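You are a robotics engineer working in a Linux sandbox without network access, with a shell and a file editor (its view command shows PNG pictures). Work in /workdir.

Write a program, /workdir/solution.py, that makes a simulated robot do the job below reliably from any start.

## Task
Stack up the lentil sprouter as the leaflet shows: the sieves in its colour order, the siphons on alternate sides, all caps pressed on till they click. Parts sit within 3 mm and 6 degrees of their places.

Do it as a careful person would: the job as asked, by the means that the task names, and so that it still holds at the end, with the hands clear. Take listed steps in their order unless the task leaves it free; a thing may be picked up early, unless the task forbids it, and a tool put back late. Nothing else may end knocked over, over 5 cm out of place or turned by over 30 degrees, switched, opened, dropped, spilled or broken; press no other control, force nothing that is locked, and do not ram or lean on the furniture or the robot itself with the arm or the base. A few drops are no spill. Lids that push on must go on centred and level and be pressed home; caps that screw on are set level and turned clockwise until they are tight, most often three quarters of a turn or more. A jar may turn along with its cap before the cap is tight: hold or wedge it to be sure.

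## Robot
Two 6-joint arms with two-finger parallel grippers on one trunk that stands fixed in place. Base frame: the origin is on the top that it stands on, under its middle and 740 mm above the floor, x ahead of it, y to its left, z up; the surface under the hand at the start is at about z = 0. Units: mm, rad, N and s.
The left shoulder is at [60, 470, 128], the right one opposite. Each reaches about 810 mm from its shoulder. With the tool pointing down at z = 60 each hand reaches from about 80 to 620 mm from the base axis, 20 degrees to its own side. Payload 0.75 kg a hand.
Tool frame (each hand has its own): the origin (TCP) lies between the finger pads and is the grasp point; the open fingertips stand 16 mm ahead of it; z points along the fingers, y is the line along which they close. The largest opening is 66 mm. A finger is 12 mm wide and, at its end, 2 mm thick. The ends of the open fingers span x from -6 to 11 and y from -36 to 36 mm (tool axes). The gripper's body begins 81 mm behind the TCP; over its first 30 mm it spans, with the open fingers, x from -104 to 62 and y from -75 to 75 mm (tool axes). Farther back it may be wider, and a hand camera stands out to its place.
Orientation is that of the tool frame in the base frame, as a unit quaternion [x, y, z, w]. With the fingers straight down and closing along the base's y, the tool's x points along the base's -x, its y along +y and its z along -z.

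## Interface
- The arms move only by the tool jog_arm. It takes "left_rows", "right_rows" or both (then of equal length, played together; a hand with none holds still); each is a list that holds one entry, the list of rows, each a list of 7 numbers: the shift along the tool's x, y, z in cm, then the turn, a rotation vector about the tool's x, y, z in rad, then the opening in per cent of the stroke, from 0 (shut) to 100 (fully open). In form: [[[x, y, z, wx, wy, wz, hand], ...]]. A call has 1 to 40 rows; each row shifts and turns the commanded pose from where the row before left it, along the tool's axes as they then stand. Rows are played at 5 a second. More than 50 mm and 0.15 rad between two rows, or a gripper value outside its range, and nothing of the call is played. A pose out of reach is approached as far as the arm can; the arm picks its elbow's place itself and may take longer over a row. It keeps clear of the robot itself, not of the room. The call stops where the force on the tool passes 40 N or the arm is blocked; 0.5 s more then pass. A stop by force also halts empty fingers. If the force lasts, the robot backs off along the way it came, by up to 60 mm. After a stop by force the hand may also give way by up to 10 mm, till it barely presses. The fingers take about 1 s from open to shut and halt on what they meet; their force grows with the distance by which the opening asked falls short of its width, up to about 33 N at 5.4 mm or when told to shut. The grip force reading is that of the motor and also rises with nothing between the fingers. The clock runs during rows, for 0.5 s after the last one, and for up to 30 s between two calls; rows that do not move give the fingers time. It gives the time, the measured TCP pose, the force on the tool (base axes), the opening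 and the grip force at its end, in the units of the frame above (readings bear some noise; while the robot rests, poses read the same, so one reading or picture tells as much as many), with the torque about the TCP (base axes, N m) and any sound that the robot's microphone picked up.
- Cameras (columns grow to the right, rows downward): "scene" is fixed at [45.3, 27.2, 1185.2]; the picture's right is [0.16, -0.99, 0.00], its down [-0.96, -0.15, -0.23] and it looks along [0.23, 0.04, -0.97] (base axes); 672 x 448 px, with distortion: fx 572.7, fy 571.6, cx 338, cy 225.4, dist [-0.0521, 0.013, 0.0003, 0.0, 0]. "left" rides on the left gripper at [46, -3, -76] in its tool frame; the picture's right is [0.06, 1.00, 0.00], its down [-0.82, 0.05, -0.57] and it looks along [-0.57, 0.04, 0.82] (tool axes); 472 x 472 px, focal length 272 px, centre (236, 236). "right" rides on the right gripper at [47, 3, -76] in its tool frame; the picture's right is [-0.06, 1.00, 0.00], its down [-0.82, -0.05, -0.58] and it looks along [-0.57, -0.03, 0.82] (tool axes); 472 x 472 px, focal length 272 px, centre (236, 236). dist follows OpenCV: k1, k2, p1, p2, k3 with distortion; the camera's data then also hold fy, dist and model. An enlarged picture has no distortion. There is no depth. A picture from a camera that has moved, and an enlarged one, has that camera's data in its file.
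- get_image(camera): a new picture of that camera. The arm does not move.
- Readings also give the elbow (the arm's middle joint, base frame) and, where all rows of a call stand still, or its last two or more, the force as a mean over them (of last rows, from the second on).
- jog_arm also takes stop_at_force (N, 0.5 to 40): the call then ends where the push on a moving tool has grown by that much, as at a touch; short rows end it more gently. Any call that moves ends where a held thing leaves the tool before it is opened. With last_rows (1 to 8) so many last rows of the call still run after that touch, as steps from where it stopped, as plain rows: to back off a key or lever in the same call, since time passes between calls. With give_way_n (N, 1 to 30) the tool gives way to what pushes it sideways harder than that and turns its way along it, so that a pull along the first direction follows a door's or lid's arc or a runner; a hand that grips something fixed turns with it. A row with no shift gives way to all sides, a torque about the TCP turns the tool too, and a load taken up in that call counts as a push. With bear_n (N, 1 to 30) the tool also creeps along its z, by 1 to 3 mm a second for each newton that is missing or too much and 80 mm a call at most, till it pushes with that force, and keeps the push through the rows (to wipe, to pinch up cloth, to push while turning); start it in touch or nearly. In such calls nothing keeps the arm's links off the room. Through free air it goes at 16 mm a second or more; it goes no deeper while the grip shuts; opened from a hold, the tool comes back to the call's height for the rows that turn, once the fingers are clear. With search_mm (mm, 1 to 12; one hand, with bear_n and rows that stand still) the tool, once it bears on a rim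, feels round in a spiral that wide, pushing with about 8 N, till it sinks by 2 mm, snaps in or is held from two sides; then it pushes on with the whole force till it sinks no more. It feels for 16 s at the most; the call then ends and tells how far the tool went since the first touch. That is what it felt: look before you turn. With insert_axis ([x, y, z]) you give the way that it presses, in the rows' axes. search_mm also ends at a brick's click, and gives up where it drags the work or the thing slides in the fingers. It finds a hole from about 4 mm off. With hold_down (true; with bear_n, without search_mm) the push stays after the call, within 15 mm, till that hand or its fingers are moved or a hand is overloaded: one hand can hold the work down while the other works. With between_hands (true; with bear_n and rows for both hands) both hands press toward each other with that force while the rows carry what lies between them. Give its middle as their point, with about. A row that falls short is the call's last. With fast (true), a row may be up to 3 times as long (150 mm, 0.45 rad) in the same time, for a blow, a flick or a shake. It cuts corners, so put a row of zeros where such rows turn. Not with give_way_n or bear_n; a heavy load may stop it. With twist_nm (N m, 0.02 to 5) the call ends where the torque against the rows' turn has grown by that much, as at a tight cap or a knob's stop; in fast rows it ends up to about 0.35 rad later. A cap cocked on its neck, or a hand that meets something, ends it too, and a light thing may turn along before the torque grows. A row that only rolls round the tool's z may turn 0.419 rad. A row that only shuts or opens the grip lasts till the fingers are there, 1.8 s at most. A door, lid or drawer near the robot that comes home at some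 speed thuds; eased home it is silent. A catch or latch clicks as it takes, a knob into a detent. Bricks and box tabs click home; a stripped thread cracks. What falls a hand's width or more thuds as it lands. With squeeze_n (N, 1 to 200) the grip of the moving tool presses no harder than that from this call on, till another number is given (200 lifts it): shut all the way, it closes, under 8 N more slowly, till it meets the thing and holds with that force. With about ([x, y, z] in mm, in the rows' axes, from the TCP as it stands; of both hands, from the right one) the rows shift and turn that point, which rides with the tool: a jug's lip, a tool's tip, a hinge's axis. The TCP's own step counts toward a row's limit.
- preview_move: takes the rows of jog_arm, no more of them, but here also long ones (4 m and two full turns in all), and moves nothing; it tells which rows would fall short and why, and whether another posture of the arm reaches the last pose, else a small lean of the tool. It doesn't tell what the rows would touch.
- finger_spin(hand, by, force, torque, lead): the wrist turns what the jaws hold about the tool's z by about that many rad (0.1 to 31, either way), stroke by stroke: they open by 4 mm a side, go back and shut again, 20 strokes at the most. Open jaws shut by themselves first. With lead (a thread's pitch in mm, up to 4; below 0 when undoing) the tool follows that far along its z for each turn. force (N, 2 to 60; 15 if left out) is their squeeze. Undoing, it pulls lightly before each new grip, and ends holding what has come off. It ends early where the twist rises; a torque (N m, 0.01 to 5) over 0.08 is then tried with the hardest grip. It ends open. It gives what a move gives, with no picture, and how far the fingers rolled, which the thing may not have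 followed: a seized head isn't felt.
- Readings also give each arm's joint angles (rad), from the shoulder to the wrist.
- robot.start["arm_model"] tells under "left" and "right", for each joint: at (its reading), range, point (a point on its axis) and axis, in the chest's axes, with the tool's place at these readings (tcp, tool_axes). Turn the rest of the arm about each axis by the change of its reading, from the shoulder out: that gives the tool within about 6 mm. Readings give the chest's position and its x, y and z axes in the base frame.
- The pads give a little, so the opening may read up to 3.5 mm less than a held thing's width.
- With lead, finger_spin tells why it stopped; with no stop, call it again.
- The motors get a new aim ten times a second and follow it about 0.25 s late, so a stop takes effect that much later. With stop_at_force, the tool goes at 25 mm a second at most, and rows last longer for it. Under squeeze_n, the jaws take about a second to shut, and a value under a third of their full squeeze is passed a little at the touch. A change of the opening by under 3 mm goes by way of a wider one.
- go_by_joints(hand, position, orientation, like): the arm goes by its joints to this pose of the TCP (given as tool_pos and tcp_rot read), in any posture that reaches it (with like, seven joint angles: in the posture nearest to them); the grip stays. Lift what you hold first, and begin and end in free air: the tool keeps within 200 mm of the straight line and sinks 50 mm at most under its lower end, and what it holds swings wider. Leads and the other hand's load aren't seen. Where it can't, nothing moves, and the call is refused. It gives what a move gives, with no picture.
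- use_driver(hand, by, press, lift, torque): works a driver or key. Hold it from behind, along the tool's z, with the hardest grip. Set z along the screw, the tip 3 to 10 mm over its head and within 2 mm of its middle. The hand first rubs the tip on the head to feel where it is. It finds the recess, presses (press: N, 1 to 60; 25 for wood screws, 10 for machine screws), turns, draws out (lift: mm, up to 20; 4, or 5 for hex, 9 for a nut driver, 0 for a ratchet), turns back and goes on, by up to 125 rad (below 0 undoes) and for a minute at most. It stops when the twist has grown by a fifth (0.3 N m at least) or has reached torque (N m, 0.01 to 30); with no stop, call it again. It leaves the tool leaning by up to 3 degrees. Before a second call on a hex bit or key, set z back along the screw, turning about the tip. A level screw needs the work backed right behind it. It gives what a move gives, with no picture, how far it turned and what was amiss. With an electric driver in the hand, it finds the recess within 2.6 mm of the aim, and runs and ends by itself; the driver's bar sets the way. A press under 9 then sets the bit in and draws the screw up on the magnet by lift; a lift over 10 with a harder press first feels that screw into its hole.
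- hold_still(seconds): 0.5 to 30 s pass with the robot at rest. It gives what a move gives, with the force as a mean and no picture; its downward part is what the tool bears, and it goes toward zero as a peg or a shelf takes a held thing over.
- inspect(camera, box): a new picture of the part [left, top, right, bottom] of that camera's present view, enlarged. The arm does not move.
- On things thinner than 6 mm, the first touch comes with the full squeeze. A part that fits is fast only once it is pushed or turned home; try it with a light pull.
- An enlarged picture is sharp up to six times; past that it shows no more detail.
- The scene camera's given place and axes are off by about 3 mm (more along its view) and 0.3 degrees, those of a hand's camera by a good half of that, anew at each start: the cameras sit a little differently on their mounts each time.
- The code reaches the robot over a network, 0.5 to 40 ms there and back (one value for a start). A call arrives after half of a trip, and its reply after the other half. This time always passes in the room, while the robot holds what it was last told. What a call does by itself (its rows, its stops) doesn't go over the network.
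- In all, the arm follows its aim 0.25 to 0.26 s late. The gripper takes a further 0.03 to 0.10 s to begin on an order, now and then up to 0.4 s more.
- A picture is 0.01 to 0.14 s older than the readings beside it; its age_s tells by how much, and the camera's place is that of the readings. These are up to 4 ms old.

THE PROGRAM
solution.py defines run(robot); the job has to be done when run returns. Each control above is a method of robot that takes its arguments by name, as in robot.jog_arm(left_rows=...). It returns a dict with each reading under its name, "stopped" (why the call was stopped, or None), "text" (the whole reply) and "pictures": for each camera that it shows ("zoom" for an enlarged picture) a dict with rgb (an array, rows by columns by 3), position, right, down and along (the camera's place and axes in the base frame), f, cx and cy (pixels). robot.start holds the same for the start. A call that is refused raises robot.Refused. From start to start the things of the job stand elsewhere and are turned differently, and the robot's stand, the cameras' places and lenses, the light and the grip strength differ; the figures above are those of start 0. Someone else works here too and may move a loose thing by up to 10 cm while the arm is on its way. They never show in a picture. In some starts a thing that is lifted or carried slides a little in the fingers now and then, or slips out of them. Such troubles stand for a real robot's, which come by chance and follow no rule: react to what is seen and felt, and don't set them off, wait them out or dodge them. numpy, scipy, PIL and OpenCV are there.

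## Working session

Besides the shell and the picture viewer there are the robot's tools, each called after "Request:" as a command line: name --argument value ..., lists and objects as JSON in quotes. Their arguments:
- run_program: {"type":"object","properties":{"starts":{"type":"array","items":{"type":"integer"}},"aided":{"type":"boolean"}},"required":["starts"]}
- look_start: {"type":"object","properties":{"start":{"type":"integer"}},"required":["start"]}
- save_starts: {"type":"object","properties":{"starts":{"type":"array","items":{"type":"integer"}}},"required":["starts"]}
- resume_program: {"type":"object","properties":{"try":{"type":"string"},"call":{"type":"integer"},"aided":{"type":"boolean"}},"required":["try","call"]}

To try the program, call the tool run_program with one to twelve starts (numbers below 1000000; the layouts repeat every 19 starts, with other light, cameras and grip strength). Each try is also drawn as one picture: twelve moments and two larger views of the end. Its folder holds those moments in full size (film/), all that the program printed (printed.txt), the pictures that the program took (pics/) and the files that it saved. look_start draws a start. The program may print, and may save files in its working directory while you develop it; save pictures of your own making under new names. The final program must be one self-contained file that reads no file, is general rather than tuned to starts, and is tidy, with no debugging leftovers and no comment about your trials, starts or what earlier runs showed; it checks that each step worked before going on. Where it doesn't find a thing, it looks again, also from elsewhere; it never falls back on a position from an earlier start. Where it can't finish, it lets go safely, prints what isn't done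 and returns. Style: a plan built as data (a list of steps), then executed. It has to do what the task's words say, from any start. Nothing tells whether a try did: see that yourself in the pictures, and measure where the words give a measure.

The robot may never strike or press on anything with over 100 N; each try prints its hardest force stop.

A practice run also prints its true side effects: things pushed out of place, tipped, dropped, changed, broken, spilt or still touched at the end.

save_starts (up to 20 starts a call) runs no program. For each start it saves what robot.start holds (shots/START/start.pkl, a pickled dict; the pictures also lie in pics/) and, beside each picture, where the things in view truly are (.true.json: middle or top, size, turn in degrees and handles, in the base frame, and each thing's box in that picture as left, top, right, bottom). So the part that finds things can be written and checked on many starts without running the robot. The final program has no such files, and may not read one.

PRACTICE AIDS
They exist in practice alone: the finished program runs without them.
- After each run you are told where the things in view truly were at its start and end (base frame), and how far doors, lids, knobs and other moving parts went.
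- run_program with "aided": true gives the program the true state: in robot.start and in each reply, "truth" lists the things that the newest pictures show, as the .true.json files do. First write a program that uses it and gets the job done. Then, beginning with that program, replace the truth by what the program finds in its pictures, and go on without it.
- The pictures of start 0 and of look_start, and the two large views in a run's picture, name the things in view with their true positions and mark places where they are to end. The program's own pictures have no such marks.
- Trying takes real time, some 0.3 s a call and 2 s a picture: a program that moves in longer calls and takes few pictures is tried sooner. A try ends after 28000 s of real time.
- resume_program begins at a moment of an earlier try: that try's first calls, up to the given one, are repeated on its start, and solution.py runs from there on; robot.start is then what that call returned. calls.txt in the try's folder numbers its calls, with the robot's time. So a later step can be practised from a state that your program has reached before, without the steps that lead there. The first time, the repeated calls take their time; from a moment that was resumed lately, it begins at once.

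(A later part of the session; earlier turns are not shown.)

```bash
cd /workdir && cat src/e_belief.py src/f_cell.py
```

```text
# ---------------------------------------------------------------- what is believed

class Trouble(Exception):
    """A step did not work; it may be tried again."""


class Belief:
    """One Kalman filter over the errors of the arms, the cameras and the things."""

    def __init__(self):
        self.doubt = np.zeros((0, 0))
        self.members = []

    def enrol(self, member, doubt):
        self.members.append(member)
        self.doubt = block_diag(self.doubt, doubt)
        return np.arange(len(self.doubt) - len(doubt), len(self.doubt))

    def fade(self, slot, kept, fresh):
        self.doubt[slot] *= kept
        self.doubt[:, slot] *= kept
        self.doubt[np.ix_(slot, slot)] += (1 - kept ** 2) * fresh

    def loosen(self, bodies, doubt):
        """Allows that these bodies have moved as one, about the place of the first."""
        rates = np.zeros((len(self.doubt), 6))
        for body in bodies:
            rates[body.slot] = lever(body.local[:3, 3] - bodies[0].local[:3, 3])
        self.doubt += rates @ doubt @ rates.T

    def between(self, body, other):
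        """How the errors show in the pose of body relative to other, and that pose's doubt."""
        rates = body.rates() - lever(body.place - other.frame[:3, 3]) @ other.rates()
        return rates, rates @ self.doubt @ rates.T

    def absorb(self, rates, step, information, pull):
        """Takes in a fit that lay step away from what was expected; far ones count less."""
        noise = spread(0.15 + 0.05 * norm(step[:3]), 0.1 * DEG + 0.05 * norm(step[3:]))
        gain = self.doubt @ rates.T @ inv(np.eye(6) + information @ (rates @ self.doubt @ rates.T + noise))
        change = gain @ (information @ step + pull)
        self.doubt -= gain @ information @ rates @ self.doubt
        self.doubt = (self.doubt + self.doubt.T) / 2
        for member in self.members:
            member.correct(change[member.slot])


class Body:
    """Something with a pose, in the room or riding on a hand."""

    def __init__(self, belief, local, doubt, hand=None, shape=None):
        self.belief, self.local, self.hand, self.shape = belief, local, hand, shape
        self.slot = belief.enrol(self, doubt)
        self.merit = 0.0        # how well it has matched its shape
        self.facing = 0.0       # how sure it is that its ends are not mixed up

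    @property
    def frame(self):
        return self.hand.frame @ self.local if self.hand else self.local

    @property
    def place(self):
        return self.frame[:3, 3]

    def rates(self):
        if self.hand is None:
            return np.eye(6, len(self.belief.doubt), self.slot[0])
        tool = self.hand.frame
        rates = lever(self.place - tool[:3, 3]) @ self.hand.rates()
        rates[:, self.slot] = twice(tool)
        return rates

    def correct(self, step):
        self.local = nudged(self.local, step)

    def pass_to(self, hand):
        """From now on it rides on that hand or, with None, rests in the room."""
        frame, change = self.frame, np.eye(len(self.belief.doubt))
        change[self.slot] = (twice(hand.frame).T @ self.belief.between(self, hand)[0] if hand
                             else self.rates())
        self.belief.doubt = change @ self.belief.doubt @ change.T
        self.hand, self.local = hand, inv(hand.frame) @ frame if hand else frame


# ---------------------------------------------------------------- looking

class Fingertips:
    """The edges of the fingers that their own camera sees; it stands in for a Shape."""

    tint = -unit(np.ones(3))
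    EDGES = (((7, 0, 15.8), (-0.9, 0, 15.8), (0, -1, 0)),
             ((-2.44, 0.15, 14.3), (-14.9, 3.6, -20.2), (0, -1, 0)),
             ((8.16, 1.98, 14.8), (12.72, 13.43, -9.2), (1, 0, 0)))

    def __init__(self, gap):
        self.gap = gap
        self.solids = self.opaque = [self]

    def outline(self, _):
        pieces = [np.array(np.broadcast_arrays(np.linspace(a, b, 16) + (0, self.gap / 2, 0),
                                               unit(np.subtract(b, a)), out)) * (1, side, 1)
                  for a, b, out in self.EDGES for side in (1, -1)]
        return np.concatenate(pieces, axis=1)

    @staticmethod
    def hides(points, *_):
        return np.zeros(len(points), bool)


TRUST = 1.0
ON_TABLE = spread((6, 6, 0.2), (0.002, 0.002, 0.1))


def slots_along_y(view, frame):
    """Above zero if a sieve's slots run along its y axis, below zero if along its x axis."""
    ticks = np.arange(-28, 28, 0.5)
    points = apply(frame, np.dstack(np.meshgrid(ticks, ticks, [5.0])))
    if view.scale(frame[:3, 3]) < 1.2 or not view.sees(points[::10, ::10].reshape(-1, 3)).all():
        return 0.0
    grey = np.log(sample(view.rgb, view.pixels(points)).mean(2) + 25)
    fine = cv2.GaussianBlur(grey, (0, 0), 0.7) - cv2.GaussianBlur(grey, (0, 0), 1.6)
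    across, along = np.median(fine, axis=0).std(), np.median(fine, axis=1).std()
    return (across - along) / (across + along + 0.01)


class Cell:
    """The robot and what it has seen of the table."""

    def __init__(self, robot):
        self.robot, self.belief = robot, Belief()
        self.overview = robot.start["pictures"]["scene"]
        self.lens = Body(self.belief, camera_of(self.overview), spread(4, 0.35 * DEG))
        self.arms = [Arm(self, "left", 1), Arm(self, "right", -1)]
        self.things = []
        self.stack = []
        self.last_seen = {}
        self.clicked = False

    def call(self, name, **arguments):
        reply = getattr(self.robot, name)(**arguments)
        for arm in self.arms:
            arm.note(arm.tool_in(reply))
            arm.gap = reply[arm.name + "_finger_gap"]
        self.clicked |= "snap" in reply.get("heard", "")
        return reply

    def all_of(self, shape):
        return [thing for thing in self.things if thing.shape is shape]

    def view_from(self, arm):
        picture = self.robot.get_image(camera=arm.name)["pictures"][arm.name]
        arm.note(camera_of(picture) @ inv(arm.mount))
        view = View(picture, arm.lens)
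        view.balls = arm.other.balls(arm.other.joints, arm.other.gap)
        if arm.lens.merit < 3 and arm.gap > STROKE - 2:
            tips = Body(self.belief, np.eye(4), spread(0.05, 0.001), arm, Fingertips(arm.gap))
            arm.lens.merit += self.measure(view, tips).support
        for side in (1, -1):
            pixels = view.pixels(apply(arm.frame, (FINGER + (0, arm.gap / 2, 0)) * (1, side, 1)))
            cv2.fillConvexPoly(view.blocked, cv2.convexHull(np.round(pixels).astype(np.int32)), 1)
        return view

    def zoom(self, point, scale):
        """The scene camera's view round a point, with about scale pixels to a millimetre."""
        whole = View(self.overview, self.lens)
        size = np.array(whole.blocked.shape[::-1])
        half = size / 2 * np.clip(whole.scale(point) / scale, 1 / 6, 1)
        aside = whole.pixels(point) - whole.centre
        bent = 1 + self.overview.get("dist", [0])[0] * min(norm(aside / whole.focal), 1) ** 2
        middle = np.clip(whole.centre + aside * bent, half, size - half)
        box = np.r_[middle - half, middle + half].round(1).tolist()
        view = View(self.robot.inspect(camera="scene", box=box)["pictures"]["zoom"], self.lens)
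        view.balls = np.vstack([arm.balls(arm.joints, arm.gap) for arm in self.arms])
        return view

    def tiles(self):
        """Enlarged views that together show as much of the table as the scene camera can."""
        spots = np.array(list(itertools.product(*[spaced(low + 60, high - 60, 40)
                                                  for low, high in TABLE], [20])))
        whole = View(self.overview, self.lens)
        spots = spots[whole.shows(whole.pixels(spots), 20)]
        while len(spots):
            pixels = whole.pixels(spots)
            inner = np.outer([whole.scale(spot) for spot in spots], (250, 150))
            within = (abs(pixels[:, None] - pixels) < inner[:, None]).all(2)
            best = (within.sum(1) * within[:, pixels.sum(1).argmin()]).argmax()
            yield self.zoom(spots[best], 1.1)
            spots = spots[~within[best]]

    def covers(self, view, frame, but=None):
        """The things that may stand between the camera and a pose."""
        ray = unit(view.eye - frame[:3, 3])
        return [(thing.shape.screens, thing.frame) for thing in self.things if thing is not but
                and norm(np.cross(thing.place - frame[:3, 3], ray)) < 1.8 * thing.shape.girth + 90]

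    def share_in_sight(self, view, thing):
        return contour(view, thing.shape, thing.frame, self.covers(view, thing.frame, thing))[3]

    def sight(self, view, thing, slack=0.0):
        """Looks for a thing near its expected pose; slack is a further doubt of that pose."""
        doubt = self.belief.between(thing, view.lens)[1] + spread(0.2, 0.15 * DEG) + slack
        view.camera = view.lens.frame
        return locate(view, thing.shape, thing.frame, doubt, self.covers(view, thing.frame, thing))

    def measure(self, view, thing, enough=0.55):
        """Learns from a thing's outline if enough of it shows where it is expected."""
        found = self.sight(view, thing)
        if found.support > enough:
            trust = TRUST * found.support ** 2
            self.belief.absorb(self.belief.between(thing, view.lens)[0], offset(found.pose, thing.frame),
                               trust * found.information, trust * found.pull)
            view.camera = view.lens.frame
        return found

    def track(self, view, things, slack):
        """Measures the first of things that may, all as one, have moved by about slack."""
        thing = things[0]
        turn = twice(thing.hand.frame) if thing.hand else np.eye(6)
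        still = self.sight(view, thing).support
        if still < 0.9 and thing.shape.girth * view.scale(thing.place) > 16 \
                and self.sight(view, thing, turn @ slack @ turn.T).support > max(still + 0.1, 0.6):
            trace("moved", thing.shape.name, still)
            self.belief.loosen(things, slack)
            self.measure(view, thing)
        return self.review(view, [thing]).get(thing, Fit(thing.frame))

    def tell_ends_apart(self, view, thing, found):
        """Turns a thing's pose round if its marks match better that way."""
        turn = flat(0, 0, 0, thing.shape.period)
        if thing.shape in SIEVES.values():
            evidence = slots_along_y(view, found.pose)
        else:
            other = found.pose @ turn
            evidence = found.share * (found.detail - fit(
                view, thing.shape, other, spread(0.3, 0.3 * DEG), (), other, 1).detail)
        thing.facing += evidence * view.scale(thing.place) ** 2
        if thing.facing < 0:
            thing.local, thing.facing = thing.local @ turn, -thing.facing

    def review(self, view, things=None):
        """Measures these things, or all that the picture should show well; returns the fits."""
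        shares = {thing: view.sees(apply(thing.frame, thing.shape.skin)).mean()
                  for thing in things or self.loose() + self.carriers()[-1:]}
        fits = {}
        for thing in sorted(shares, key=lambda thing: -shares[thing] * len(thing.shape.skin)):
            if shares[thing] > (0 if things else 0.6) and view.scale(thing.place) > 0.5:
                fits[thing] = found = self.measure(view, thing, 0.5 if things else 0.7)
                if found.support > 0.7 and thing.shape.period and thing in self.loose():
                    self.tell_ends_apart(view, thing, found)
        return fits

    def take_stock(self, view):
        """Forgets the loose things that the picture shows to be gone, and looks for missing ones."""
        fits = self.review(view)
        for thing in self.loose():
            if thing in fits and fits[thing].support < 0.5 and self.share_in_sight(view, thing) > 0.7:
                self.forget(thing)
        self.discover([view])
        show("stock", view, fits)

    def forget(self, thing):
        trace("forget", thing.shape.name, thing.place)
        self.last_seen[thing.shape] = thing.place
        self.things.remove(thing)

    def carriers(self):
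        """The parts of the stack on which others are set, from the bottom up."""
        return [thing for thing in self.stack if thing.shape in (PAN, TRAY, LID)]

    def loose(self):
        return [thing for thing in self.things
                if thing.shape is not LEAFLET and not thing.hand and thing not in self.stack]

    def missing(self):
        return [shape for shape, count in PARTS.items() if len(self.all_of(shape)) < count]

    def taken(self, shape, frame):
        """Whether a known thing stands where this one would."""
        return any(norm(thing.place[:2] - frame[:2, 3]) < 0.7 * (thing.shape.girth + shape.girth)
                   for thing in self.things if not thing.hand and thing.shape is not LEAFLET)

    def sightings(self, view, shape, guesses):
        """The merit and the pose, relative to the camera, of each guess that proves right."""
        for guess in guesses:
            rates = lever(guess[:3, 3] - view.eye) @ view.lens.rates()
            found = locate(view, shape, guess, ON_TABLE / 3 + rates @ self.belief.doubt @ rates.T,
                           self.covers(view, guess))
            merit = found.support * found.share ** 0.4
            if merit > 0.7 and colour_of(found.colour) == shape.colour:
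                yield merit, inv(view.camera) @ found.pose

    def discover(self, views, height=0.0):
        """Looks all over these pictures for the parts that are missing."""
        sightings = []
        for view, shape in itertools.product(views, self.missing()):
            view.camera = view.lens.frame
            guesses = [guess for guess in likely_places(view, shape, PARTS[shape] + 4, height)
                       if not self.taken(shape, guess) and view.scale(guess[:3, 3]) > 0.6]
            sightings += [(*sighting, view, shape) for sighting in self.sightings(view, shape, guesses)]
        for _, seen, view, shape in sorted(sightings, key=lambda sighting: -sighting[0]):
            view.camera = view.lens.frame
            frame = view.camera @ seen
            ray = frame[:3, 3] - view.eye
            frame = flat(*(view.eye + ray * (height - view.eye[2]) / ray[2]), yaw_of(frame))
            if shape in self.missing() and not self.taken(shape, frame):
                self.add(view, shape, frame, ON_TABLE)

    def add(self, view, shape, frame, doubt):
        self.things.append(Body(self.belief, frame, doubt, shape=shape))
        self.review(view, self.things[-1:])
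        trace("add", shape.name, frame[:3, 3])

    def discover_leaflet(self, view):
        """The leaflet leans back somewhere along the far side of the table."""
        facing_robot = flat(0, 0, 0, -90 * DEG) @ pose(turn=rot((60 * DEG, 0, 0)))
        doubt = spread((50, 110, 3), np.array([0.3, 1, 6]) * DEG)
        found = locate(view, LEAFLET, shifted(facing_robot, (TABLE[0][1] - 110, 60, 140)), doubt)
        if found.support > 0.6 and found.share > 0.35:
            self.add(view, LEAFLET, found.pose, spread(4, DEG))


def read_panel(view, frame, level):
    """A sieve's colour and whether its siphon is on the right; None if that is unclear.

    The leaflet has three rows of five panels, and every second one from the third on adds a
    sieve: it shows in the panel's list of parts and again in the drawing.
    """
    row, column = divmod(2 + 2 * level, 5)
    points = apply(frame, np.dstack(np.meshgrid(80 * column - 200 + np.arange(80),
                                                117.6 - 86.4 * row - np.arange(44), [0])))
    panel = hue_of(sample(view.rgb, view.pixels(points)))
    panel -= np.median(panel, axis=(0, 1))
    listed, drawing = panel[3:14, 33:52].reshape(-1, 2), panel[22:]
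    hue = listed[np.argsort(-norm(listed, axis=1))[:30]].mean(0)
    drawn = (norm(drawing, axis=2) > norm(hue) / 2) & (unit(drawing) @ unit(hue) > 0.93)
    if norm(hue) < 0.13 or drawn.sum() < 40 or not view.sees(points[::4, 10:71:4].reshape(-1, 3)).all():
        return None
    colour = max(SIEVES, key=lambda name: hue @ unit(np.subtract(COLOURS[name][0], COLOURS["white"][0])))
    return colour, np.median(np.nonzero(drawn)[1]) < 40
```

```bash
cd /workdir && cat src/g_plan.py
```

```text
# ---------------------------------------------------------------- grasps and ways

FIXTURES = [(Shape("fixture", "white", [solid]), flat(*place)) for solid, place in (
    (block(900, 1500, 1, -100, 0), (330, 50)),
    (post(110, 0, 90), (0, 0)), (post(70, 0, 900), (-5, 0)),
    *itertools.product((post(215, 0, 8), post(135, 0, 85)), ((60, 470), (60, -470))))]
PAD = np.array([2.5, 0.0, 9.0])
LEANS = np.arange(-48, 49, 8) * DEG
LIFT = 65.0                         # the length of the straight way to and from a grasp
TAKING, LETTING_GO = 17.0, 7.0      # how much wider than a thing the fingers then open
AWKWARD = 9.0                       # the cost of a route at which a detour is considered


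class Obstacles:
    """What an arm must keep clear of."""

    def __init__(self, arm, without=(), extra=(), leeway=0.0):
        bodies = [*FIXTURES, *extra, *[(thing.shape, thing.frame) for thing in arm.cell.things
                                       if thing.hand is not arm and thing not in without]]
        self.hulls = np.vstack([shape.hull for shape, _ in bodies]).T[..., None]
        self.backs = np.array([inv(frame) for shape, frame in bodies for _ in shape.hull])
        self.arm, self.leeway = arm, leeway

    def room(self, balls):
        """The free distance round each ball."""
        x, y, z = (self.backs[:, :3, :3] @ balls[:, :3].T + self.backs[:, :3, 3:]).transpose(1, 0, 2)
        centre, _, long, wide, inner, bottom, outer, top = self.hulls
        dx, dy = abs(x - centre) - long, abs(y) - wide
        radius = np.hypot(np.maximum(dx, 0), np.maximum(dy, 0)) + np.minimum(np.maximum(dx, dy), 0)
        aside = np.maximum(radius - outer, np.where(inner > FILLED, inner - radius, FILLED))
        above = np.maximum(z - top, bottom - z)
        apart = np.hypot(np.maximum(aside, 0), np.maximum(above, 0))
        return (apart + np.minimum(np.maximum(aside, above), 0)).min(0) - balls[:, 3]

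    def cost(self, tool, gap, away):
        """How awkward it is to come to a tool pose from that far away; infinite if impossible."""
        ends = np.array([self.arm.joints_for(tool), self.arm.joints_for(shifted(tool, away))])
        slack = np.minimum(ends - LOWEST, HIGHEST - ends).min(0)
        if slack.min() < -0.1 * self.leeway or np.ptp(ends, axis=0).max() > 1.2 + self.leeway:
            return np.inf
        balls = np.vstack([self.arm.balls(joints, min(gap, STROKE)) for joints in ends])
        spare = (self.room(balls) / (1.5 + 0.25 * balls[:, 3])).min()
        if spare < 1 - self.leeway:
            return np.inf
        return 3 / spare ** 2 + 3 * np.exp(-slack / (0.1, 0.1, 0.25, 0.1, 0.1, 0.1)).sum() \
            + 0.05 * ends[0, 5] ** 2

    def best_grasps(self, frame, options, away, spare):
        """For each family the cost and its cheapest grasp at frame, the fingers open by spare."""
        best = {}
        for grasp in options:
            cost = self.cost(frame @ grasp.tool, grasp.width + spare, away)
            if cost < best.get(grasp.family, [np.inf])[0]:
                best[grasp.family] = cost, grasp
        return best


@dataclass(eq=False)
class Grasp:
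    tool: np.ndarray        # in the thing's frame
    width: float
    family: tuple           # grasps of one family differ only by a symmetry of the thing
    cost: float


@cache
def grasps(shape, from_below=False):
    if shape is TRAY:
        holds = [((x, y, 30), 3, turn + half, cost) for side in (1, -1) for half in (0, 180)
                 for x, y, turn, cost in ((0, side * 41.1, 0, 0), (25, side * 41.1, 0, 0.8),
                                          (-25, side * 41.1, 0, 0.8), (side * 58.6, 0, 90, 0.5))]
    elif shape is LID:
        holds = [((HANDLE_X, 0, 22), width, turn + half, cost) for half in (0, 180)
                 for width, turn, cost in ((13.5, 90, 0), (35, 0, 1.5))]
    elif shape is FUNNEL:
        holds = [((0, 0, 6), 50, 0, 0) if from_below else ((0, 0, 39.5), 12, 0, 0)]
    elif shape in (CAP, VENT):
        holds = [((0, 0, 13 if shape is CAP else 11.5), 2 * shape.girth, 0, 0)]
    else:
        holds = [((0, 0, 15), 12, turn, 0) for turn in range(0, 180, 20)]
    upright = np.eye(4) if from_below else DOWN
    return [Grasp(way @ flat(*point, turn * DEG) @ upright @ pose(turn=rot((0, -lean, 0))) @ pose(-PAD),
                  width, (index, lean), cost + ((lean + 4 * DEG) / (26 * DEG)) ** 2)
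            for index, (point, width, turn, cost) in enumerate(holds)
            for way in shape.turns for lean in LEANS]


@dataclass
class Route:
    """One arm's share in bringing a thing somewhere."""

    cost: float = np.inf
    arm: Arm = None
    grasp: Grasp = None
    target: np.ndarray = None


def cheapest(routes):
    return min(routes, key=lambda route: route.cost, default=Route())


def joined(arm, takes, puts, target):
    """The best route that takes a thing with one of takes and leaves it with one of puts."""
    return cheapest([Route(grasp.cost + cost + puts[family][0], arm, grasp, target)
                     for family, (cost, grasp) in takes.items() if family in puts])


def direct_route(cell, thing, source, target, rise, extra=()):
    routes, options = [], grasps(thing.shape, target[2, 2] < 0)
    for arm in cell.arms:
        obstacles = Obstacles(arm, [thing], extra)
        puts = obstacles.best_grasps(target, options, UP * rise, LETTING_GO)
        fitting = [grasp for grasp in options if grasp.family in puts]
        routes.append(joined(arm, obstacles.best_grasps(source, fitting, UP * LIFT, TAKING), puts, target))
    return cheapest(routes)


def free_poses(cell, thing):
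    """Poses for a thing on free parts of the table, those handiest for both arms first."""
    spots = np.array(list(itertools.product(range(100, 480, 20), range(-400, 401, 20))), float)
    room = np.full(len(spots), 60.0)
    for shape, frame in FIXTURES[1:] + [(t.shape, t.frame) for t in cell.things if t is not thing]:
        apart = norm(spots[:, None] - apply(frame, shape.skin)[:, :2], axis=2).min(1)
        room = np.minimum(room, apart - norm(thing.shape.skin[:, :2], axis=1).max())
        room[norm(spots - frame[:2, 3], axis=1) < shape.girth] = 0
    reach = np.max([norm(spots - arm.shoulder[:2], axis=1) for arm in cell.arms], axis=0)
    from_stack = norm(spots - cell.stack[0].place[:2], axis=1)
    chosen = []
    for index in np.argsort(reach - 2 * room - np.minimum(from_stack, 200)):
        if room[index] > 10 and all(norm(spots[index] - spot) > 70 for spot in chosen):
            chosen.append(spots[index])
    yaws = yaw_of(cell.stack[0].frame) + np.arange(0, 2 * np.pi / thing.shape.ways, np.pi / 2)
    return [flat(*spot, 0, yaw) for spot in chosen for yaw in yaws]


def relay_route(cell, thing, target, rise):
    """The best route to a free place from which the thing can then be taken to target."""
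    best = Route()
    for stop in free_poses(cell, thing):
        route = direct_route(cell, thing, thing.frame, stop, LIFT)
        if route.cost < best.cost:
            route.cost += direct_route(cell, thing, stop, target, rise).cost
            best = cheapest([best, route])
        if best.cost < AWKWARD:
            break
    return best


def between_balls(some, others):
    return (norm(some[:, None, :3] - others[:, :3], axis=2) - some[:, 3:] - others[:, 3]).min()


def hand_over_routes(giver, thing, takes, target, rise):
    """The giver's and the taker's routes that turn a thing over between their hands.

    takes holds the giver's possible grasps; the taker comes from the thing's other end.
    """
    taker, from_below = giver.other, target[2, 2] < 0
    giving, taking = Obstacles(giver, [thing]), Obstacles(taker, [thing])
    puts = taking.best_grasps(target, grasps(thing.shape, from_below), UP * rise, LETTING_GO)
    given = [grasp for grasp in grasps(thing.shape, not from_below) if grasp.family in takes]
    taken = [grasp for grasp in grasps(thing.shape, from_below) if grasp.family in puts]
    toward_giver = np.array([0, giver.side, 0])
    turn = rot((np.pi / 2 * giver.side * (-1 if from_below else 1), 0, 0))
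    pairs = [(Route(), Route())]
    for place in itertools.product((170, 230), (-50, 0, 50), (300, 380, 460)):
        meeting = pose(place, turn)
        gives = giving.best_grasps(meeting, given, toward_giver * LIFT, TAKING)
        first = joined(giver, takes, gives, meeting)
        second = joined(taker, taking.best_grasps(meeting, taken, -toward_giver * LIFT, TAKING), puts, target)
        if first.arm and second.arm:
            hands = [arm.balls(arm.joints_for(meeting @ grasp.tool), STROKE)
                     for arm, grasp in ((giver, gives[first.grasp.family][1]), (taker, second.grasp))]
            if between_balls(*[balls[balls[:, 3] > 15] for balls in hands]) > 40:
                pairs.append((first, second))
    return min(pairs, key=lambda pair: pair[0].cost + pair[1].cost)


def lookouts(arm, sights, busy, slant):
    """Two postures from which an arm's camera sees each group of points in sights.

    They look past the busy balls, about slant off the upright and as nearly crosswise as can be.
    """
    obstacles, points = Obstacles(arm), np.vstack(sights)
    middle = (points.min(0) + points.max(0)) / 2
    toward = np.arctan2(*(middle - arm.shoulder)[1::-1])
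    camera_to_tool = pose(turn=rot((0, 20 * DEG, 0))) @ pose(-arm.mount[:3, 3])
    best = {}
    for bearing, flatter, farther, roll in itertools.product(
            np.arange(-90, 91, 15) * DEG, (0, 10, -10, 20), (0, 45, 110), (0, 50, -50, 100, -100)):
        tool = flat(*middle, toward + bearing) @ pose(turn=rot((0, -slant - flatter * DEG, 0))) \
            @ DOWN @ flat(0, 0, -200 - farther, roll * DEG) @ camera_to_tool
        cost, so_far = (flatter / 11) ** 2 + farther / 40, best.get(bearing, [np.inf])[0]
        if cost > so_far or (cost := cost + obstacles.cost(tool, STROKE, 0 * UP)) >= so_far:
            continue
        joints, eye = arm.joints_for(tool), apply(tool, arm.mount[:3, 3])
        cost += sum(4 * behind_balls(busy[0], sight, eye).mean() for sight in sights)
        if cost < so_far and between_balls(arm.balls(joints, STROKE), np.vstack(busy)) > 30:
            best[bearing] = cost, joints
    if not best:
        raise Trouble(f"the {arm.name} hand has no place to look from")
    pair = min(itertools.combinations_with_replacement(best, 2),
               key=lambda two: best[two[0]][0] + best[two[1]][0] + 8 * np.cos(two[0] - two[1]) ** 2)
    trace("lookouts", [(round(b / DEG), round(best[b][0], 1)) for b in pair])
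    return [best[bearing][1] for bearing in sorted(pair, key=lambda bearing: -best[bearing][0])]


def way_to(arm, goal):
    """Joint waypoints that bring an arm and its load to goal, clear of everything."""
    obstacles, fence = Obstacles(arm), arm.other.balls(arm.other.joints, arm.other.gap)
    load = apply(arm.load.local, arm.load.shape.skin) if arm.load else np.zeros((0, 3))

    def room(joints):
        balls = np.vstack([arm.balls(joints, max(arm.gap, arm.opening)),
                           np.c_[apply(arm.tool_at(joints), load), np.zeros(len(load))]])
        return min(obstacles.room(balls).min(), between_balls(balls, fence))

    ends = [(joints, arm.tool_at(joints), room(joints)) for joints in (arm.joints, goal)]

    def clear(a, b):
        return all(room(joints) > min(22, *[spare - 3 + 40 * abs(joints - end).max()
                                            for end, _, spare in ends])
                   for joints in np.linspace(a, b, int((abs(b - a) * (25, 25, 25, 12, 12, 7)).max()) + 2))

    def beside(joints, tool):
        inward = unit((arm.shoulder - tool[:3, 3]) * (1, 1, 0))
        vias = [arm.joints_for(shifted(tool, inward * back + UP * up))
                for back in (0, 50, 120, 220) for up in (0, 40, 100, 170, 240)]
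        return [via for via in vias if (via > LOWEST - 0.04).all() and (via < HIGHEST + 0.04).all()
                and abs(via - joints).max() < 2]

    ways = [[arm.joints, a, b, goal] for a in beside(*ends[0][:2]) for b in beside(*ends[1][:2])]
    ways.sort(key=lambda way: norm(np.diff(way, axis=0) * (2, 2, 2, 1, 1, 0.3), axis=1).sum())
    known = cache(lambda a, b: clear(np.array(a), np.array(b)))
    for way in ways:
        if all(known(tuple(way[k]), tuple(way[k + 1])) for k in (0, 2, 1)):
            return way[1:]
    raise Trouble(f"there is no clear way for the {arm.name} arm")
```

```bash
cd /workdir && cat src/h_skills.py
```

```text
# ---------------------------------------------------------------- finding things

HOME = (0, 260, 300)
FIRST_LOOKS = ((40, 400, 250, 0, 0), (55, 500, 280, 20, 0), (60, 380, 200, 0, 90), (20, 430, 230, 10, -70))
READING = [(bearing, 330, 380, 33) for bearing in (25, 45, 5)]
SEARCH = [(bearing, radius, 270, (radius - 380) / 7)
          for radius, bearings in ((260, (10, 75)), (330, (85, 45, 0)), (410, (0, 40, 75)),
                                   (490, (68, 35, 0)), (560, (5, 30, 60)))
          for bearing in bearings]
PUSHED = spread((7, 7, 0), (0, 0, 6 * DEG))


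def travel(arm, joints):
    arm.get_in_step()
    arm.follow(way_to(arm, joints))


def go_home(arm):
    if abs(arm.joints - arm.posture(*HOME)).max() > 0.1:
        travel(arm, arm.posture(*HOME))


def look_from(arm, joints):
    arm.opening = STROKE
    travel(arm, joints)
    return arm.cell.view_from(arm)


def hand_views(stations):
    """A picture from each (arm, posture) that is free to be taken up."""
    for arm, posture in stations:
        joints = arm.posture(*posture)
        if not arm.load and Obstacles(arm).room(arm.balls(joints, STROKE)).min() > 30:
            go_home(arm.other)
            yield look_from(arm, joints)


def views_round(cell, place):
    """Pictures of the whole table, beginning with those that show place."""
    def distance(station):
        arm, posture = station
        return norm(apply(arm.tool_at(arm.posture(*posture)), UP * posture[2])[:2] - place[:2])

    stations = sorted(itertools.product(cell.arms, SEARCH), key=distance)
    yield from hand_views(stations[:3])
    for arm in cell.arms:
        go_home(arm)
    yield from cell.tiles()
    yield from hand_views(stations[3:])


def survey(cell):
    """Finds all the parts; seeing them from several places also calibrates the arms."""
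    cell.discover(list(cell.tiles()))
    for view in hand_views(itertools.product(cell.arms, FIRST_LOOKS)):
        cell.take_stock(view)
    views = hand_views(itertools.product(cell.arms[::-1], SEARCH))
    while cell.missing() and (view := next(views, None)):
        cell.take_stock(view)
    pan = find(cell, PAN)[0]
    if np.sin(yaw_of(pan.frame)) > 0:
        pan.local = pan.local @ flat(0, 0, 0, np.pi)
    pan.merit = 1.0
    cell.stack.append(pan)


def find(cell, shape):
    """The loose parts of that shape, after a search if one of them is unaccounted for."""
    views = views_round(cell, cell.last_seen.get(shape, np.mean(TABLE, axis=1)))
    while shape in cell.missing() and (view := next(views, None)):
        cell.take_stock(view)
    things = [thing for thing in cell.loose() if thing.shape is shape]
    if not things:
        raise Trouble(f"no {shape.name} is to be seen")
    return things


def find_stack(cell):
    """Finds the stack by its topmost carrier after it has been moved."""
    stack, base = cell.stack, cell.carriers()[-1]
    cell.things, cell.stack = [thing for thing in cell.things if thing not in stack], []
    try:
        for view in views_round(cell, base.place):
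            guesses = [guess for guess in likely_places(view, base.shape, 3, base.place[2])
                       if norm(guess[:3, 3] - base.place) < 160]
            for _, seen in cell.sightings(view, base.shape, guesses):
                frame = view.camera @ seen
                turn = wrap(yaw_of(frame) - yaw_of(base.frame), np.pi)
                move = flat(*frame[:2, 3], 0, turn) @ flat(*-base.place[:2])
                for thing in stack:
                    thing.local = move @ thing.local
                cell.belief.loosen(stack, PUSHED)
                base.merit = cell.measure(view, base).support
                return
        raise Trouble("the stack is not to be seen")
    finally:
        cell.things, cell.stack = cell.things + stack, stack


def study_leaflet(cell):
    """From the bottom up, each sieve's colour and whether its siphon is on the right."""
    def views():
        yield cell.zoom(np.array([TABLE[0][1] - 100, 100, 130]), 0.7)
        for leaflet in cell.all_of(LEAFLET):
            yield cell.zoom(leaflet.place, 1.0)
        yield from hand_views(itertools.product(cell.arms, READING))

    for arm in cell.arms:
        go_home(arm)
    levels = [None] * len(SIEVES)
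    for view in views():
        if not cell.all_of(LEAFLET):
            cell.discover_leaflet(view)
        for leaflet in cell.all_of(LEAFLET):
            found = cell.sight(view, leaflet)
            if found.support > 0.5:
                levels = [read_panel(view, found.pose, level) or old for level, old in enumerate(levels)]
        if all(levels):
            colours, sides = zip(*levels)
            if len(set(colours)) == len(SIEVES) and np.diff(sides).all():
                return levels
    raise Trouble("the leaflet could not be read")


# ---------------------------------------------------------------- handling things

def settle(arm, tool, within, tries=4):
    """Steers the pads to within (sideways, upright) millimetres of a pose."""
    for _ in range(tries):
        arm.move(tool, pace=8)
        miss = apply(tool, PAD) - apply(arm.frame, PAD)
        trace("settle", miss)
        if norm(miss[:2]) < within[0] and abs(miss[2]) < within[1]:
            break


def play_between_pads(thing, shift, turn):
    """The doubt of a held thing's pose if it can slide and swivel between the pads."""
    spin = lever(thing.local[:3, 3] - PAD)
    return spin @ spread((shift, 0.3, shift), (DEG, turn, DEG)) @ spin.T


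def attach(arm, thing, grasp):
    """The shut pads have centred the thing and squared it up."""
    thing.pass_to(arm)
    closing, axis = np.array([0.0, 1.0, 0.0]), thing.local[:3, 2]
    across = (thing.local @ grasp.tool)[:3, 1] if thing.shape.ways == 1 else closing - axis * axis[1]
    point = apply(thing.local @ grasp.tool, PAD)
    thing.local = pose(point * (1, 0, 1), rot(np.cross(across, closing))) @ shifted(thing.local, -point)
    arm.cell.belief.fade(thing.slot, 0, play_between_pads(thing, 0.8, 1.2 * DEG))
    arm.load, arm.grasp = thing, grasp


def close_on(arm, thing, grasp, away):
    """Comes up to a thing from the direction away, looking as it goes, and grips it."""
    cell, name = arm.cell, thing.shape.name

    def before(distance):
        return shifted(thing.frame @ grasp.tool, away * distance)

    def check(enough):
        expected, view = thing.frame, cell.view_from(arm)
        found = cell.track(view, [thing], play_between_pads(thing, 3, 6 * DEG) if thing.hand else PUSHED)
        show("take", view, {thing: found})
        if found.support < enough:
            if not thing.hand:
                cell.forget(thing)
            raise Trouble(f"the {name} is not where it was seen")
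        if norm(apply(inv(expected) @ thing.frame, thing.shape.skin) - thing.shape.skin, axis=1).max() > 20:
            raise Trouble(f"the {name} lies otherwise than it seemed to")

    arm.opening = min(grasp.width + 2 * TAKING, STROKE)
    travel(arm, arm.joints_for(before(LIFT)))
    check(0.62)
    arm.opening = min(grasp.width + TAKING, STROKE)
    arm.move(before(26))
    check(0.5)
    settle(arm, before(0), (1.5, 2))
    arm.grip(0)
    trace("gap", arm.gap)
    if not max(grasp.width - 3.5, 1) < arm.gap < grasp.width + 1.5:
        arm.grip(min(arm.gap + TAKING, STROKE))
        raise Trouble(f"the fingers did not close on the {name}")
    attach(arm, thing, grasp)


def take(thing, route):
    go_home(route.arm.other)
    close_on(route.arm, thing, route.grasp, UP)
    route.arm.move(shifted(route.arm.frame, UP * LIFT), pace=16)
    check_grip(route.arm)


def check_grip(arm):
    if arm.load and arm.gap < 0.4 * arm.grasp.width:
        thing, arm.load = arm.load, None
        arm.cell.forget(thing)
        raise Trouble(f"the {thing.shape.name} slipped out of the fingers")


def check_hold(arm, view):
    """Makes sure that a thing is still held, and sees whether it has slid."""
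    check_grip(arm)
    return arm.cell.track(view, [arm.load], play_between_pads(arm.load, 3, 6 * DEG))


def look_at_load(arm):
    """Checks the hold with the hand's own camera, which sees too little of a tray for that."""
    check_grip(arm)
    if arm.load.shape is not TRAY:
        view = arm.cell.view_from(arm)
        show("own", view, {arm.load: check_hold(arm, view)})


def line_up(arm, target, away):
    """The tool pose at which the held thing, turned as suits the arm best, is at target."""
    thing, obstacles = arm.load, Obstacles(arm, leeway=0.7)
    options = [thing.local @ turn for turn in thing.shape.turns]
    costs = [obstacles.cost(target @ inv(local), arm.gap + LETTING_GO, away) for local in options]
    if min(costs) == np.inf:
        raise Trouble(f"the {thing.shape.name} cannot be brought to its place as it is held")
    thing.local = options[np.argmin(costs)]
    return target @ inv(thing.local)


def let_go(arm, away):
    thing = arm.load
    if thing.hand is arm:
        thing.pass_to(None)
    arm.load = None
    arm.grip(min(arm.gap + LETTING_GO + 1, STROKE))
    arm.move(shifted(arm.frame, away))


def hand_over(meeting, route):
    """The other arm brings its load to the pose meeting, where the route's arm takes it."""
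    giver = route.arm.other
    away = np.array([0.0, giver.side, 0.0])
    travel(giver, giver.joints_for(line_up(giver, meeting, away * LIFT)))
    look_at_load(giver)
    close_on(route.arm, giver.load, route.grasp, -away)
    let_go(giver, away * LIFT)
    check_grip(route.arm)


def set_down(arm, target):
    thing = arm.load
    travel(arm, arm.joints_for(shifted(line_up(arm, target, UP * LIFT), UP * LIFT)))
    look_at_load(arm)
    arm.move(shifted(target @ inv(thing.local), UP * 12))
    settle(arm, shifted(target @ inv(thing.local), -UP), (6, 1.5), tries=2)
    let_go(arm, UP * LIFT)
    thing.local = flat(*thing.place[:2], 0, yaw_of(thing.frame))
    arm.cell.belief.fade(thing.slot, 0, ON_TABLE / 4)


def put_aside(arm):
    """Sets whatever an arm holds down on a free part of the table, the way up that it stands."""
    thing = arm.load
    for thing.local, target in itertools.product((thing.local, inv(arm.grasp.tool)),
                                                 free_poses(arm.cell, thing)):
        if thing.local[2, 2] > 0:
            giving, taking = hand_over_routes(arm, thing, {arm.grasp.family: (0, arm.grasp)}, target, LIFT)
            if taking.arm:
                hand_over(giving.target, taking)
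                return set_down(taking.arm, target)
        elif any(Obstacles(arm).cost(target @ inv(thing.local @ turn), arm.gap + TAKING, UP * LIFT)
                 < np.inf for turn in thing.shape.turns):
            return set_down(arm, target)
    raise Trouble(f"there is no place to set the {thing.shape.name} down")


def choose(cell, step):
    """Of like parts the one that will be hardest to bring once the stack is tall."""
    things = find(cell, step.shape)
    highest = max(things, key=lambda thing: thing.place[2])
    if len(things) == 1 or highest.place[2] > RIM / 2:
        return highest
    base = cell.carriers()[-1].frame
    to_come = [(TRAY, shifted(base, UP * (RIM - FOOT) * level)) for level in range(1, len(things))]
    last = to_come[-1][1] @ flat(0, 0, 0, np.pi * len(to_come))

    def regret(thing):
        now = direct_route(cell, thing, thing.frame, base @ step.seat, step.rise).cost
        later = direct_route(cell, thing, thing.frame, last @ step.seat, step.rise, to_come).cost
        return min(later, 30) - min(now, 12) - norm(thing.place[:2] - base[:2, 3]) / 200

    return max(things, key=regret)


def fetch(cell, step):
    """Gets the step's part into a hand that can fit it; returns that arm."""
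    thing, target = choose(cell, step), cell.carriers()[-1].frame @ step.seat
    if target[2, 2] < 0 < thing.frame[2, 2]:
        route, taking = min((hand_over_routes(arm, thing, Obstacles(arm, [thing]).best_grasps(
            thing.frame, grasps(thing.shape), UP * LIFT, TAKING), target, step.rise) for arm in cell.arms),
            key=lambda pair: pair[0].cost + pair[1].cost)
        trace("hand over", route.cost, taking.cost, route.arm and (route.arm.name, route.grasp.family, taking.grasp.family, route.target[:3, 3]))
        if route.arm:
            take(thing, route)
            hand_over(route.target, taking)
            return taking.arm
    else:
        route = direct_route(cell, thing, thing.frame, target, step.rise)
        trace("route", thing.shape.name, thing.place, route.cost, route.arm and (route.arm.name, route.grasp.family))
        if route.cost > AWKWARD and (relay := relay_route(cell, thing, target, step.rise)).cost < route.cost:
            trace("relay", relay.cost, relay.arm.name, relay.target[:3, 3])
            take(thing, relay)
            set_down(relay.arm, relay.target)
            route = direct_route(cell, thing, thing.frame, target, step.rise)
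        if route.arm:
            take(thing, route)
            return route.arm
    raise Trouble(f"no arm can bring the {thing.shape.name} to its place")
```

```bash
cd /workdir && cat src/i_job.py; cat dev/main.py dev/rec.py dev/mk.sh
```

```text
# ---------------------------------------------------------------- fitting a part

@dataclass
class Step:
    what: str
    shape: Shape
    seat: np.ndarray            # the part's pose on the pan, tray or lid that carries it
    entry: float                # the height over the seat at which the part can first touch
    clicks: bool = False
    slant: float = 48 * DEG     # how far from upright it is best watched
    lead_in: float = 0.0        # how far along x from its seat it is best put into the tray

    @property
    def rise(self):
        return self.entry + 22


def likeliest_aside(failures):
    """Where a part should go in, if it has not at these places beside its supposed seat."""
    grid = np.array(list(itertools.product(*[np.arange(-4, 4.1, 0.5)] * 2, [0])))
    chance = np.exp(-np.hypot(norm(grid, axis=1), 1))
    for failure in failures:
        chance *= 1 - 0.8 * np.exp(-(norm(grid - failure, axis=1) / 1.8) ** 2)
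    return grid[chance.argmax()]


class Fitting:
    """One arm fits the part that it holds while the other hand's camera watches."""

    TRIES = 8

    def __init__(self, arm, step):
        self.arm, self.step, self.cell = arm, step, arm.cell
        self.thing, self.base = arm.load, arm.cell.carriers()[-1]
        self.lookouts, self.aside = [], np.zeros(3)

    @property
    def target(self):
        return self.base.frame @ self.step.seat

    def over(self, height):
        lead_in = self.step.lead_in * (height > 2 * FOOT)
        return shifted(self.target @ flat(lead_in, 0) @ inv(self.thing.local), UP * height + self.aside)

    def misfit(self):
        """The part's way aside from its seat, and how far its highest point is above it."""
        skin = self.thing.shape.skin
        gaps = apply(self.thing.frame, skin) - apply(self.target, skin)
        trace("misfit", offset(self.thing.frame, self.target) / (1, 1, 1, DEG, DEG, DEG), gaps[:, 2].max().round(1), truth_of(self.thing, self.base))
        return gaps.mean(0) * (1, 1, 0), gaps[:, 2].max()

    def is_within(self, height):
        beside, above = self.misfit()
        return norm(beside) < 6 and above < height

    def check_base(self, view):
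        stack = sorted(self.cell.stack, key=lambda thing: thing is not self.base)
        found = self.cell.track(view, stack, PUSHED)
        if self.cell.share_in_sight(view, self.base) > 0.4:
            self.base.merit = found.support
            if found.support < SEEN:
                show("nobase", view, {self.base: found})
                raise Trouble("the stack is not where it was seen")
        return found

    def change_lookout(self):
        self.lookouts.reverse()
        return look_from(self.arm.other, self.lookouts[-1])

    def look(self, view):
        """Measures the part in free air, and its carrier."""
        b = self.check_base(view)
        a = check_hold(self.arm, view)
        show("look", view, {self.thing: a, self.base: b})
        self.misfit()

    def look_in_touch(self):
        """Measures the part while it may be pushed askew in the fingers."""
        self.cell.belief.loosen([self.thing], play_between_pads(self.thing, 0.7, 2 * DEG))
        look_at_load(self.arm)
        view = self.cell.view_from(self.arm.other)
        show("touch", view, {self.thing: check_hold(self.arm, view)})

    def bring(self):
        arm, step = self.arm, self.step
        line_up(arm, self.target, UP * step.rise)
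        postures = [arm.joints_for(self.over(height)) for height in (step.entry + 10, 0, step.rise + 30)]
        busy = [arm.balls(joints, arm.gap) for joints in (*postures, arm.joints)]
        sights = [apply(shifted(self.target, UP * (step.entry + 10)), self.thing.shape.skin),
                  apply(self.base.frame, self.base.shape.solids[0].rings[0][::9])]
        self.lookouts = lookouts(arm.other, sights, busy, step.slant)
        self.cell.belief.loosen(self.cell.stack, PUSHED / 50)
        view = self.change_lookout()
        show("base", view, {self.base: self.check_base(view)})
        travel(arm, arm.joints_for(self.over(step.rise)))

    def aim(self):
        """Brings the part to just above where it goes in, watched from two sides."""
        arm = self.arm
        look_at_load(arm)
        self.look(self.cell.view_from(arm.other))
        if Obstacles(arm, leeway=0.9).cost(self.over(0), arm.gap, 0 * UP) == np.inf:
            raise Trouble(f"the {self.thing.shape.name} has slid too far in the fingers")
        arm.move(self.over(self.step.entry + 10))
        self.look(self.change_lookout())
        settle(arm, self.over(self.step.entry + 3), (1, 3))

    def sink(self):
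        """Lowers the part until it rests; tells whether it has gone into its seat."""
        if self.step.lead_in:
            self.arm.move(self.over(self.step.entry - 9), pace=3)
            self.look_in_touch()
            if self.misfit()[1] > self.step.entry - 3:
                return False
            settle(self.arm, self.over(FOOT + 4), (1.5, 3), tries=2)
        for _ in range(2):
            if not self.is_within(1.5):
                self.arm.move(self.over(-1.5), pace=3)
        self.look_in_touch()
        return self.is_within(0.65 * FOOT)

    def press(self):
        """Pushes a cap that sits on its peg until it is heard to click."""
        arm = self.arm
        for force in (14, 22, 30):
            if not self.cell.clicked:
                reply = arm.play([arm.told(arm.aim)] * 10, bear_n=force, insert_axis=(-arm.frame[2, :3]).tolist())
                trace("press", force, reply.get("heard"), reply[arm.name + "_force"])
                self.misfit()
        arm.move(arm.frame)

    def release(self):
        """Lets go, and checks that the part is left sitting in its seat."""
        cell, thing = self.cell, self.thing
        let_go(self.arm, UP * (self.step.entry + 25))
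        if self.step.clicks and not cell.clicked:
            raise Trouble(f"the {thing.shape.name} did not click")
        if not self.step.clicks:
            cell.belief.loosen([thing], spread((1.5, 1.5, 2), 2 * DEG))
            view = cell.view_from(self.arm.other)
            show("end", view, cell.review(view, [thing]))
            if not self.is_within(FOOT / 2):
                raise Trouble(f"the {thing.shape.name} does not sit level in its place")
            cell.belief.loosen(cell.stack, PUSHED / 25)
            rates, _ = cell.belief.between(thing, self.base)
            cell.belief.absorb(rates, offset(self.target, thing.frame), inv(SEATED), 0)
        thing.merit = 1.0
        cell.stack.append(thing)

    def carry_out(self):
        self.bring()
        failures, self.cell.clicked = [], False
        while len(failures) < self.TRIES:
            self.aim()
            if self.sink() or self.cell.clicked and self.step.clicks:
                if self.step.clicks:
                    self.press()
                return self.release()
            beside, above = self.misfit()
            failures.append(beside)
            self.aside = likeliest_aside(failures)
            trace("RETRY", self.aside)
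            self.arm.move(shifted(self.arm.frame, UP * max(self.step.entry + 16 - above, 10)))
            self.cell.belief.loosen(self.cell.stack, PUSHED / 25)
            self.cell.belief.loosen([self.thing], play_between_pads(self.thing, 0.7, 2 * DEG))
        raise Trouble(f"the {self.thing.shape.name} would not go into its place")


SEEN = 0.45
SEATED = spread((0.7, 0.7, 0.2), (0.15 * DEG, 0.15 * DEG, 0.6 * DEG))


# ---------------------------------------------------------------- the job

ATTEMPTS = 7


def make_plan(levels):
    """The leaflet's steps. The pan's x axis points to the robot's right, a tray's to its siphon."""
    plan, facing_right = [], True
    for level, (colour, on_right) in enumerate(levels, 1):
        turn = 0 if on_right == facing_right else np.pi
        plan += [
            Step(f"tray {level}", TRAY, flat(0, 0, RIM - FOOT, turn), FOOT),
            Step(f"{colour} sieve", SIEVES[colour], flat(BED_X, 0, FLOOR), RIM - FLOOR, lead_in=3),
            Step(f"siphon cap {level}", CAP, flat(SIPHON_X, 0, FLOOR), SIPHON_TOP - FLOOR, clicks=True)]
        facing_right = on_right
    return plan + [
        Step("lid", LID, flat(0, 0, RIM - FOOT), FOOT),
        Step("funnel", FUNNEL, flat(COLLAR_X, 0, COLLAR_TOP + FUNNEL_NECK) @ DOWN,
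             FUNNEL_TIP - FUNNEL_NECK, slant=62 * DEG),
        Step("vent cap", VENT, flat(VENT_X, 0, LID_TOP), VENT_TOP - LID_TOP, clicks=True)]


def draw_back(arm):
    """Gets a hand out from among the things after its work was broken off."""
    balls = arm.balls(arm.joints, arm.gap)
    if between_balls(balls, arm.other.balls(arm.other.joints, arm.other.gap)) < 30 and not arm.load:
        arm.move(shifted(arm.frame, (0, arm.side * LIFT, 0)))
    elif Obstacles(arm).room(balls).min() < 25:
        for up in (50, 30, 15):
            if arm.joints_for(shifted(arm.frame, UP * up))[2] > LOWEST[2] - 0.1:
                arm.move(shifted(arm.frame, UP * up))
                break


def clear_hands(cell):
    """Leaves both hands empty and in free air."""
    for arm in cell.arms:
        if arm.load and arm.gap < 0.4 * arm.grasp.width:
            cell.forget(arm.load)
            arm.load = None
        draw_back(arm)
    if cell.stack and cell.carriers()[-1].merit < SEEN:
        find_stack(cell)
    for arm in cell.arms:
        if arm.load:
            go_home(arm.other)
            put_aside(arm)


def persist(cell, action, *arguments):
    """Does an action, clearing up and starting it afresh whenever it runs into trouble."""
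    for attempt in range(1, ATTEMPTS + 1):
        try:
            if attempt > 1:
                clear_hands(cell)
            return action(cell, *arguments)
        except (Trouble, cell.robot.Refused) as trouble:
            trace("TROUBLE", trouble)
            if attempt == ATTEMPTS:
                raise Trouble(trouble) from trouble


def do_step(cell, step):
    Fitting(fetch(cell, step), step).carry_out()


def withdraw(cell):
    clear_hands(cell)
    for arm in cell.arms:
        go_home(arm)


def run(robot):
    cell, plan = Cell(robot), None
    try:
        plan = make_plan(persist(cell, study_leaflet))
        persist(cell, survey)
        while plan:
            persist(cell, do_step, plan[0])
            del plan[0]
        print("The sprouter is stacked up.")
    except Trouble as trouble:
        undone = ", ".join(step.what for step in plan) if plan else "the whole stack"
        print(f"Stopped, as {trouble}. Not done: {undone}.")
    try:
        persist(cell, withdraw)
    except Trouble as trouble:
        print(f"The hands are not clear, as {trouble}.")
LAST=6
import traceback
_call=Cell.call
def call(s,name,**kw):
    r=_call(s,name,**kw)
    if r.get('heard') or r['stopped']: trace('REPLY',r.get('heard'),r['stopped'])
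    return r
Cell.call=call
def run(robot):
    cell,st=begin(robot)
    try:
        if st is None:
            levels=persist(cell,study_leaflet);trace(levels);persist(cell,survey);k0=0
        else: k0,levels=st
        plan=make_plan(levels)
        for k in range(k0,min(LAST,len(plan))):
            checkpoint(cell,(k,levels));trace('STEP',plan[k].what,REC[0].log[-1][2]['time'],round(time.process_time()))
            persist(cell,do_step,plan[k])
        trace('DONE')
    except Trouble as e: trace('GAVE UP',e)
    except Exception: trace('CRASH',traceback.format_exc())
    try: persist(cell,withdraw)
    except Exception: trace('CRASH',traceback.format_exc())
    finally: REC[0].save()

import pickle,time,sys
np.set_printoptions(precision=2,suppress=True,linewidth=200)
class Rec:
    def __init__(s,robot):
        s._r=robot;s.start=robot.start;s.Refused=robot.Refused;s.log=[('start',{},s._strip(robot.start))]
    def _strip(s,r):
        return {**{k:v for k,v in r.items() if k!='pictures'},'pictures':{c:{k:v for k,v in p.items() if k!='rgb'} for c,p in (r.get('pictures') or {}).items()}}
    def __getattr__(s,n):
        if n.startswith('_'): raise AttributeError(n)
        def f(**kw):
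            r=getattr(s._r,n)(**kw);s.log.append((n,kw,s._strip(r)));return r
        return f
    def save(s): pickle.dump(s.log,open('log.pkl','wb'))
import builtins,io,os
SHAPES={s.name:s for s in [*PARTS,LEAFLET]}
REC=[None]
def trace(*a): print(f'[{len(REC[0].log)-1+REC[0].first}]' if REC[0] else '',*a,file=TR,flush=True)
TR=open('trace.txt','w') if not os.path.exists('src') else sys.stdout
def show(tag,view,fits):
    trace(tag,'H' if view.lens.hand else 'S',*['%s %.2f/%.2f'%(t.shape.name[:5],f.support,f.share) for t,f in fits.items()])
    im=cv2.resize(view.rgb[...,::-1].astype(np.uint8),None,fx=2,fy=2,interpolation=cv2.INTER_CUBIC)
    for (t,f),col in zip(fits.items(),[(255,0,255),(255,255,0),(0,255,255)]*9):
        for u in view.pixels(contour(view,t.shape,t.frame)[0]): cv2.circle(im,tuple(np.round(((u+.5)*2-.5)*16).astype(int)),16,col,-1,cv2.LINE_AA,4)
    if REC[0]: cv2.imwrite('v%04d_%s_%s.jpg'%(len(REC[0].log)-1+REC[0].first,view.lens.hand.name[0] if view.lens.hand else 'S',tag),im)
class Pk(pickle.Pickler):
    def persistent_id(s,o):
        if isinstance(o,Shape): return o.name
        if isinstance(o,Rec): return 'robot'
        if isinstance(o,type) and o.__name__ in globals() and globals()[o.__name__] is o and o.__module__==Rec.__module__: return 'class '+o.__name__
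class Un(pickle.Unpickler):
    def persistent_load(s,n): return REC[0] if n=='robot' else globals()[n[6:]] if n.startswith('class ') else SHAPES[n]
def checkpoint(cell,state):
    a=cell.arms[0]
    if REC[0].log[-1][0]!='jog_arm': cell.call('hold_still',seconds=.5)
    Pk(open('ck%d.pkl'%(len(REC[0].log)-1+REC[0].first),'wb')).dump((cell,state));pass
def begin(robot):
    robot=REC[0]=Rec(robot);robot.first=0
    if RESUME:
        robot.first=RESUME[1];return Un(open('/workdir/runs/%s/ck%d.pkl'%RESUME,'rb')).load()
    return Cell(robot),None
def truth_of(thing,base):
    if not REC[0]: return ''
    for n,k,r in REC[0].log[::-1][:3]:
        T=r.get('truth') or []
        def near(b):
            c=apply(b.frame,(0,0,b.shape.skin[:,2].max()/2));L=[t for t in T if b.shape.name in t['name'].replace(' seed','') and norm(c-t['centre'])<22]
            return min(L,key=lambda t:norm(c-t['centre']),default=None),c
        (a,ca),(b,cb)=near(thing),near(base)
        if a and b: return 'err %s tilt %s'%((ca-cb)-np.subtract(a['centre'],b['centre']),a['tilt'])
    return ''
#!/bin/bash
# mk.sh main.py [run call]
cd /workdir; { cat src/*.py; if [ -n "$2" ]; then echo "RESUME=('$2',$3)"; else echo "RESUME=None"; fi; cat dev/rec.py $1; } > solution.py; python3 -c "import solution"
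```

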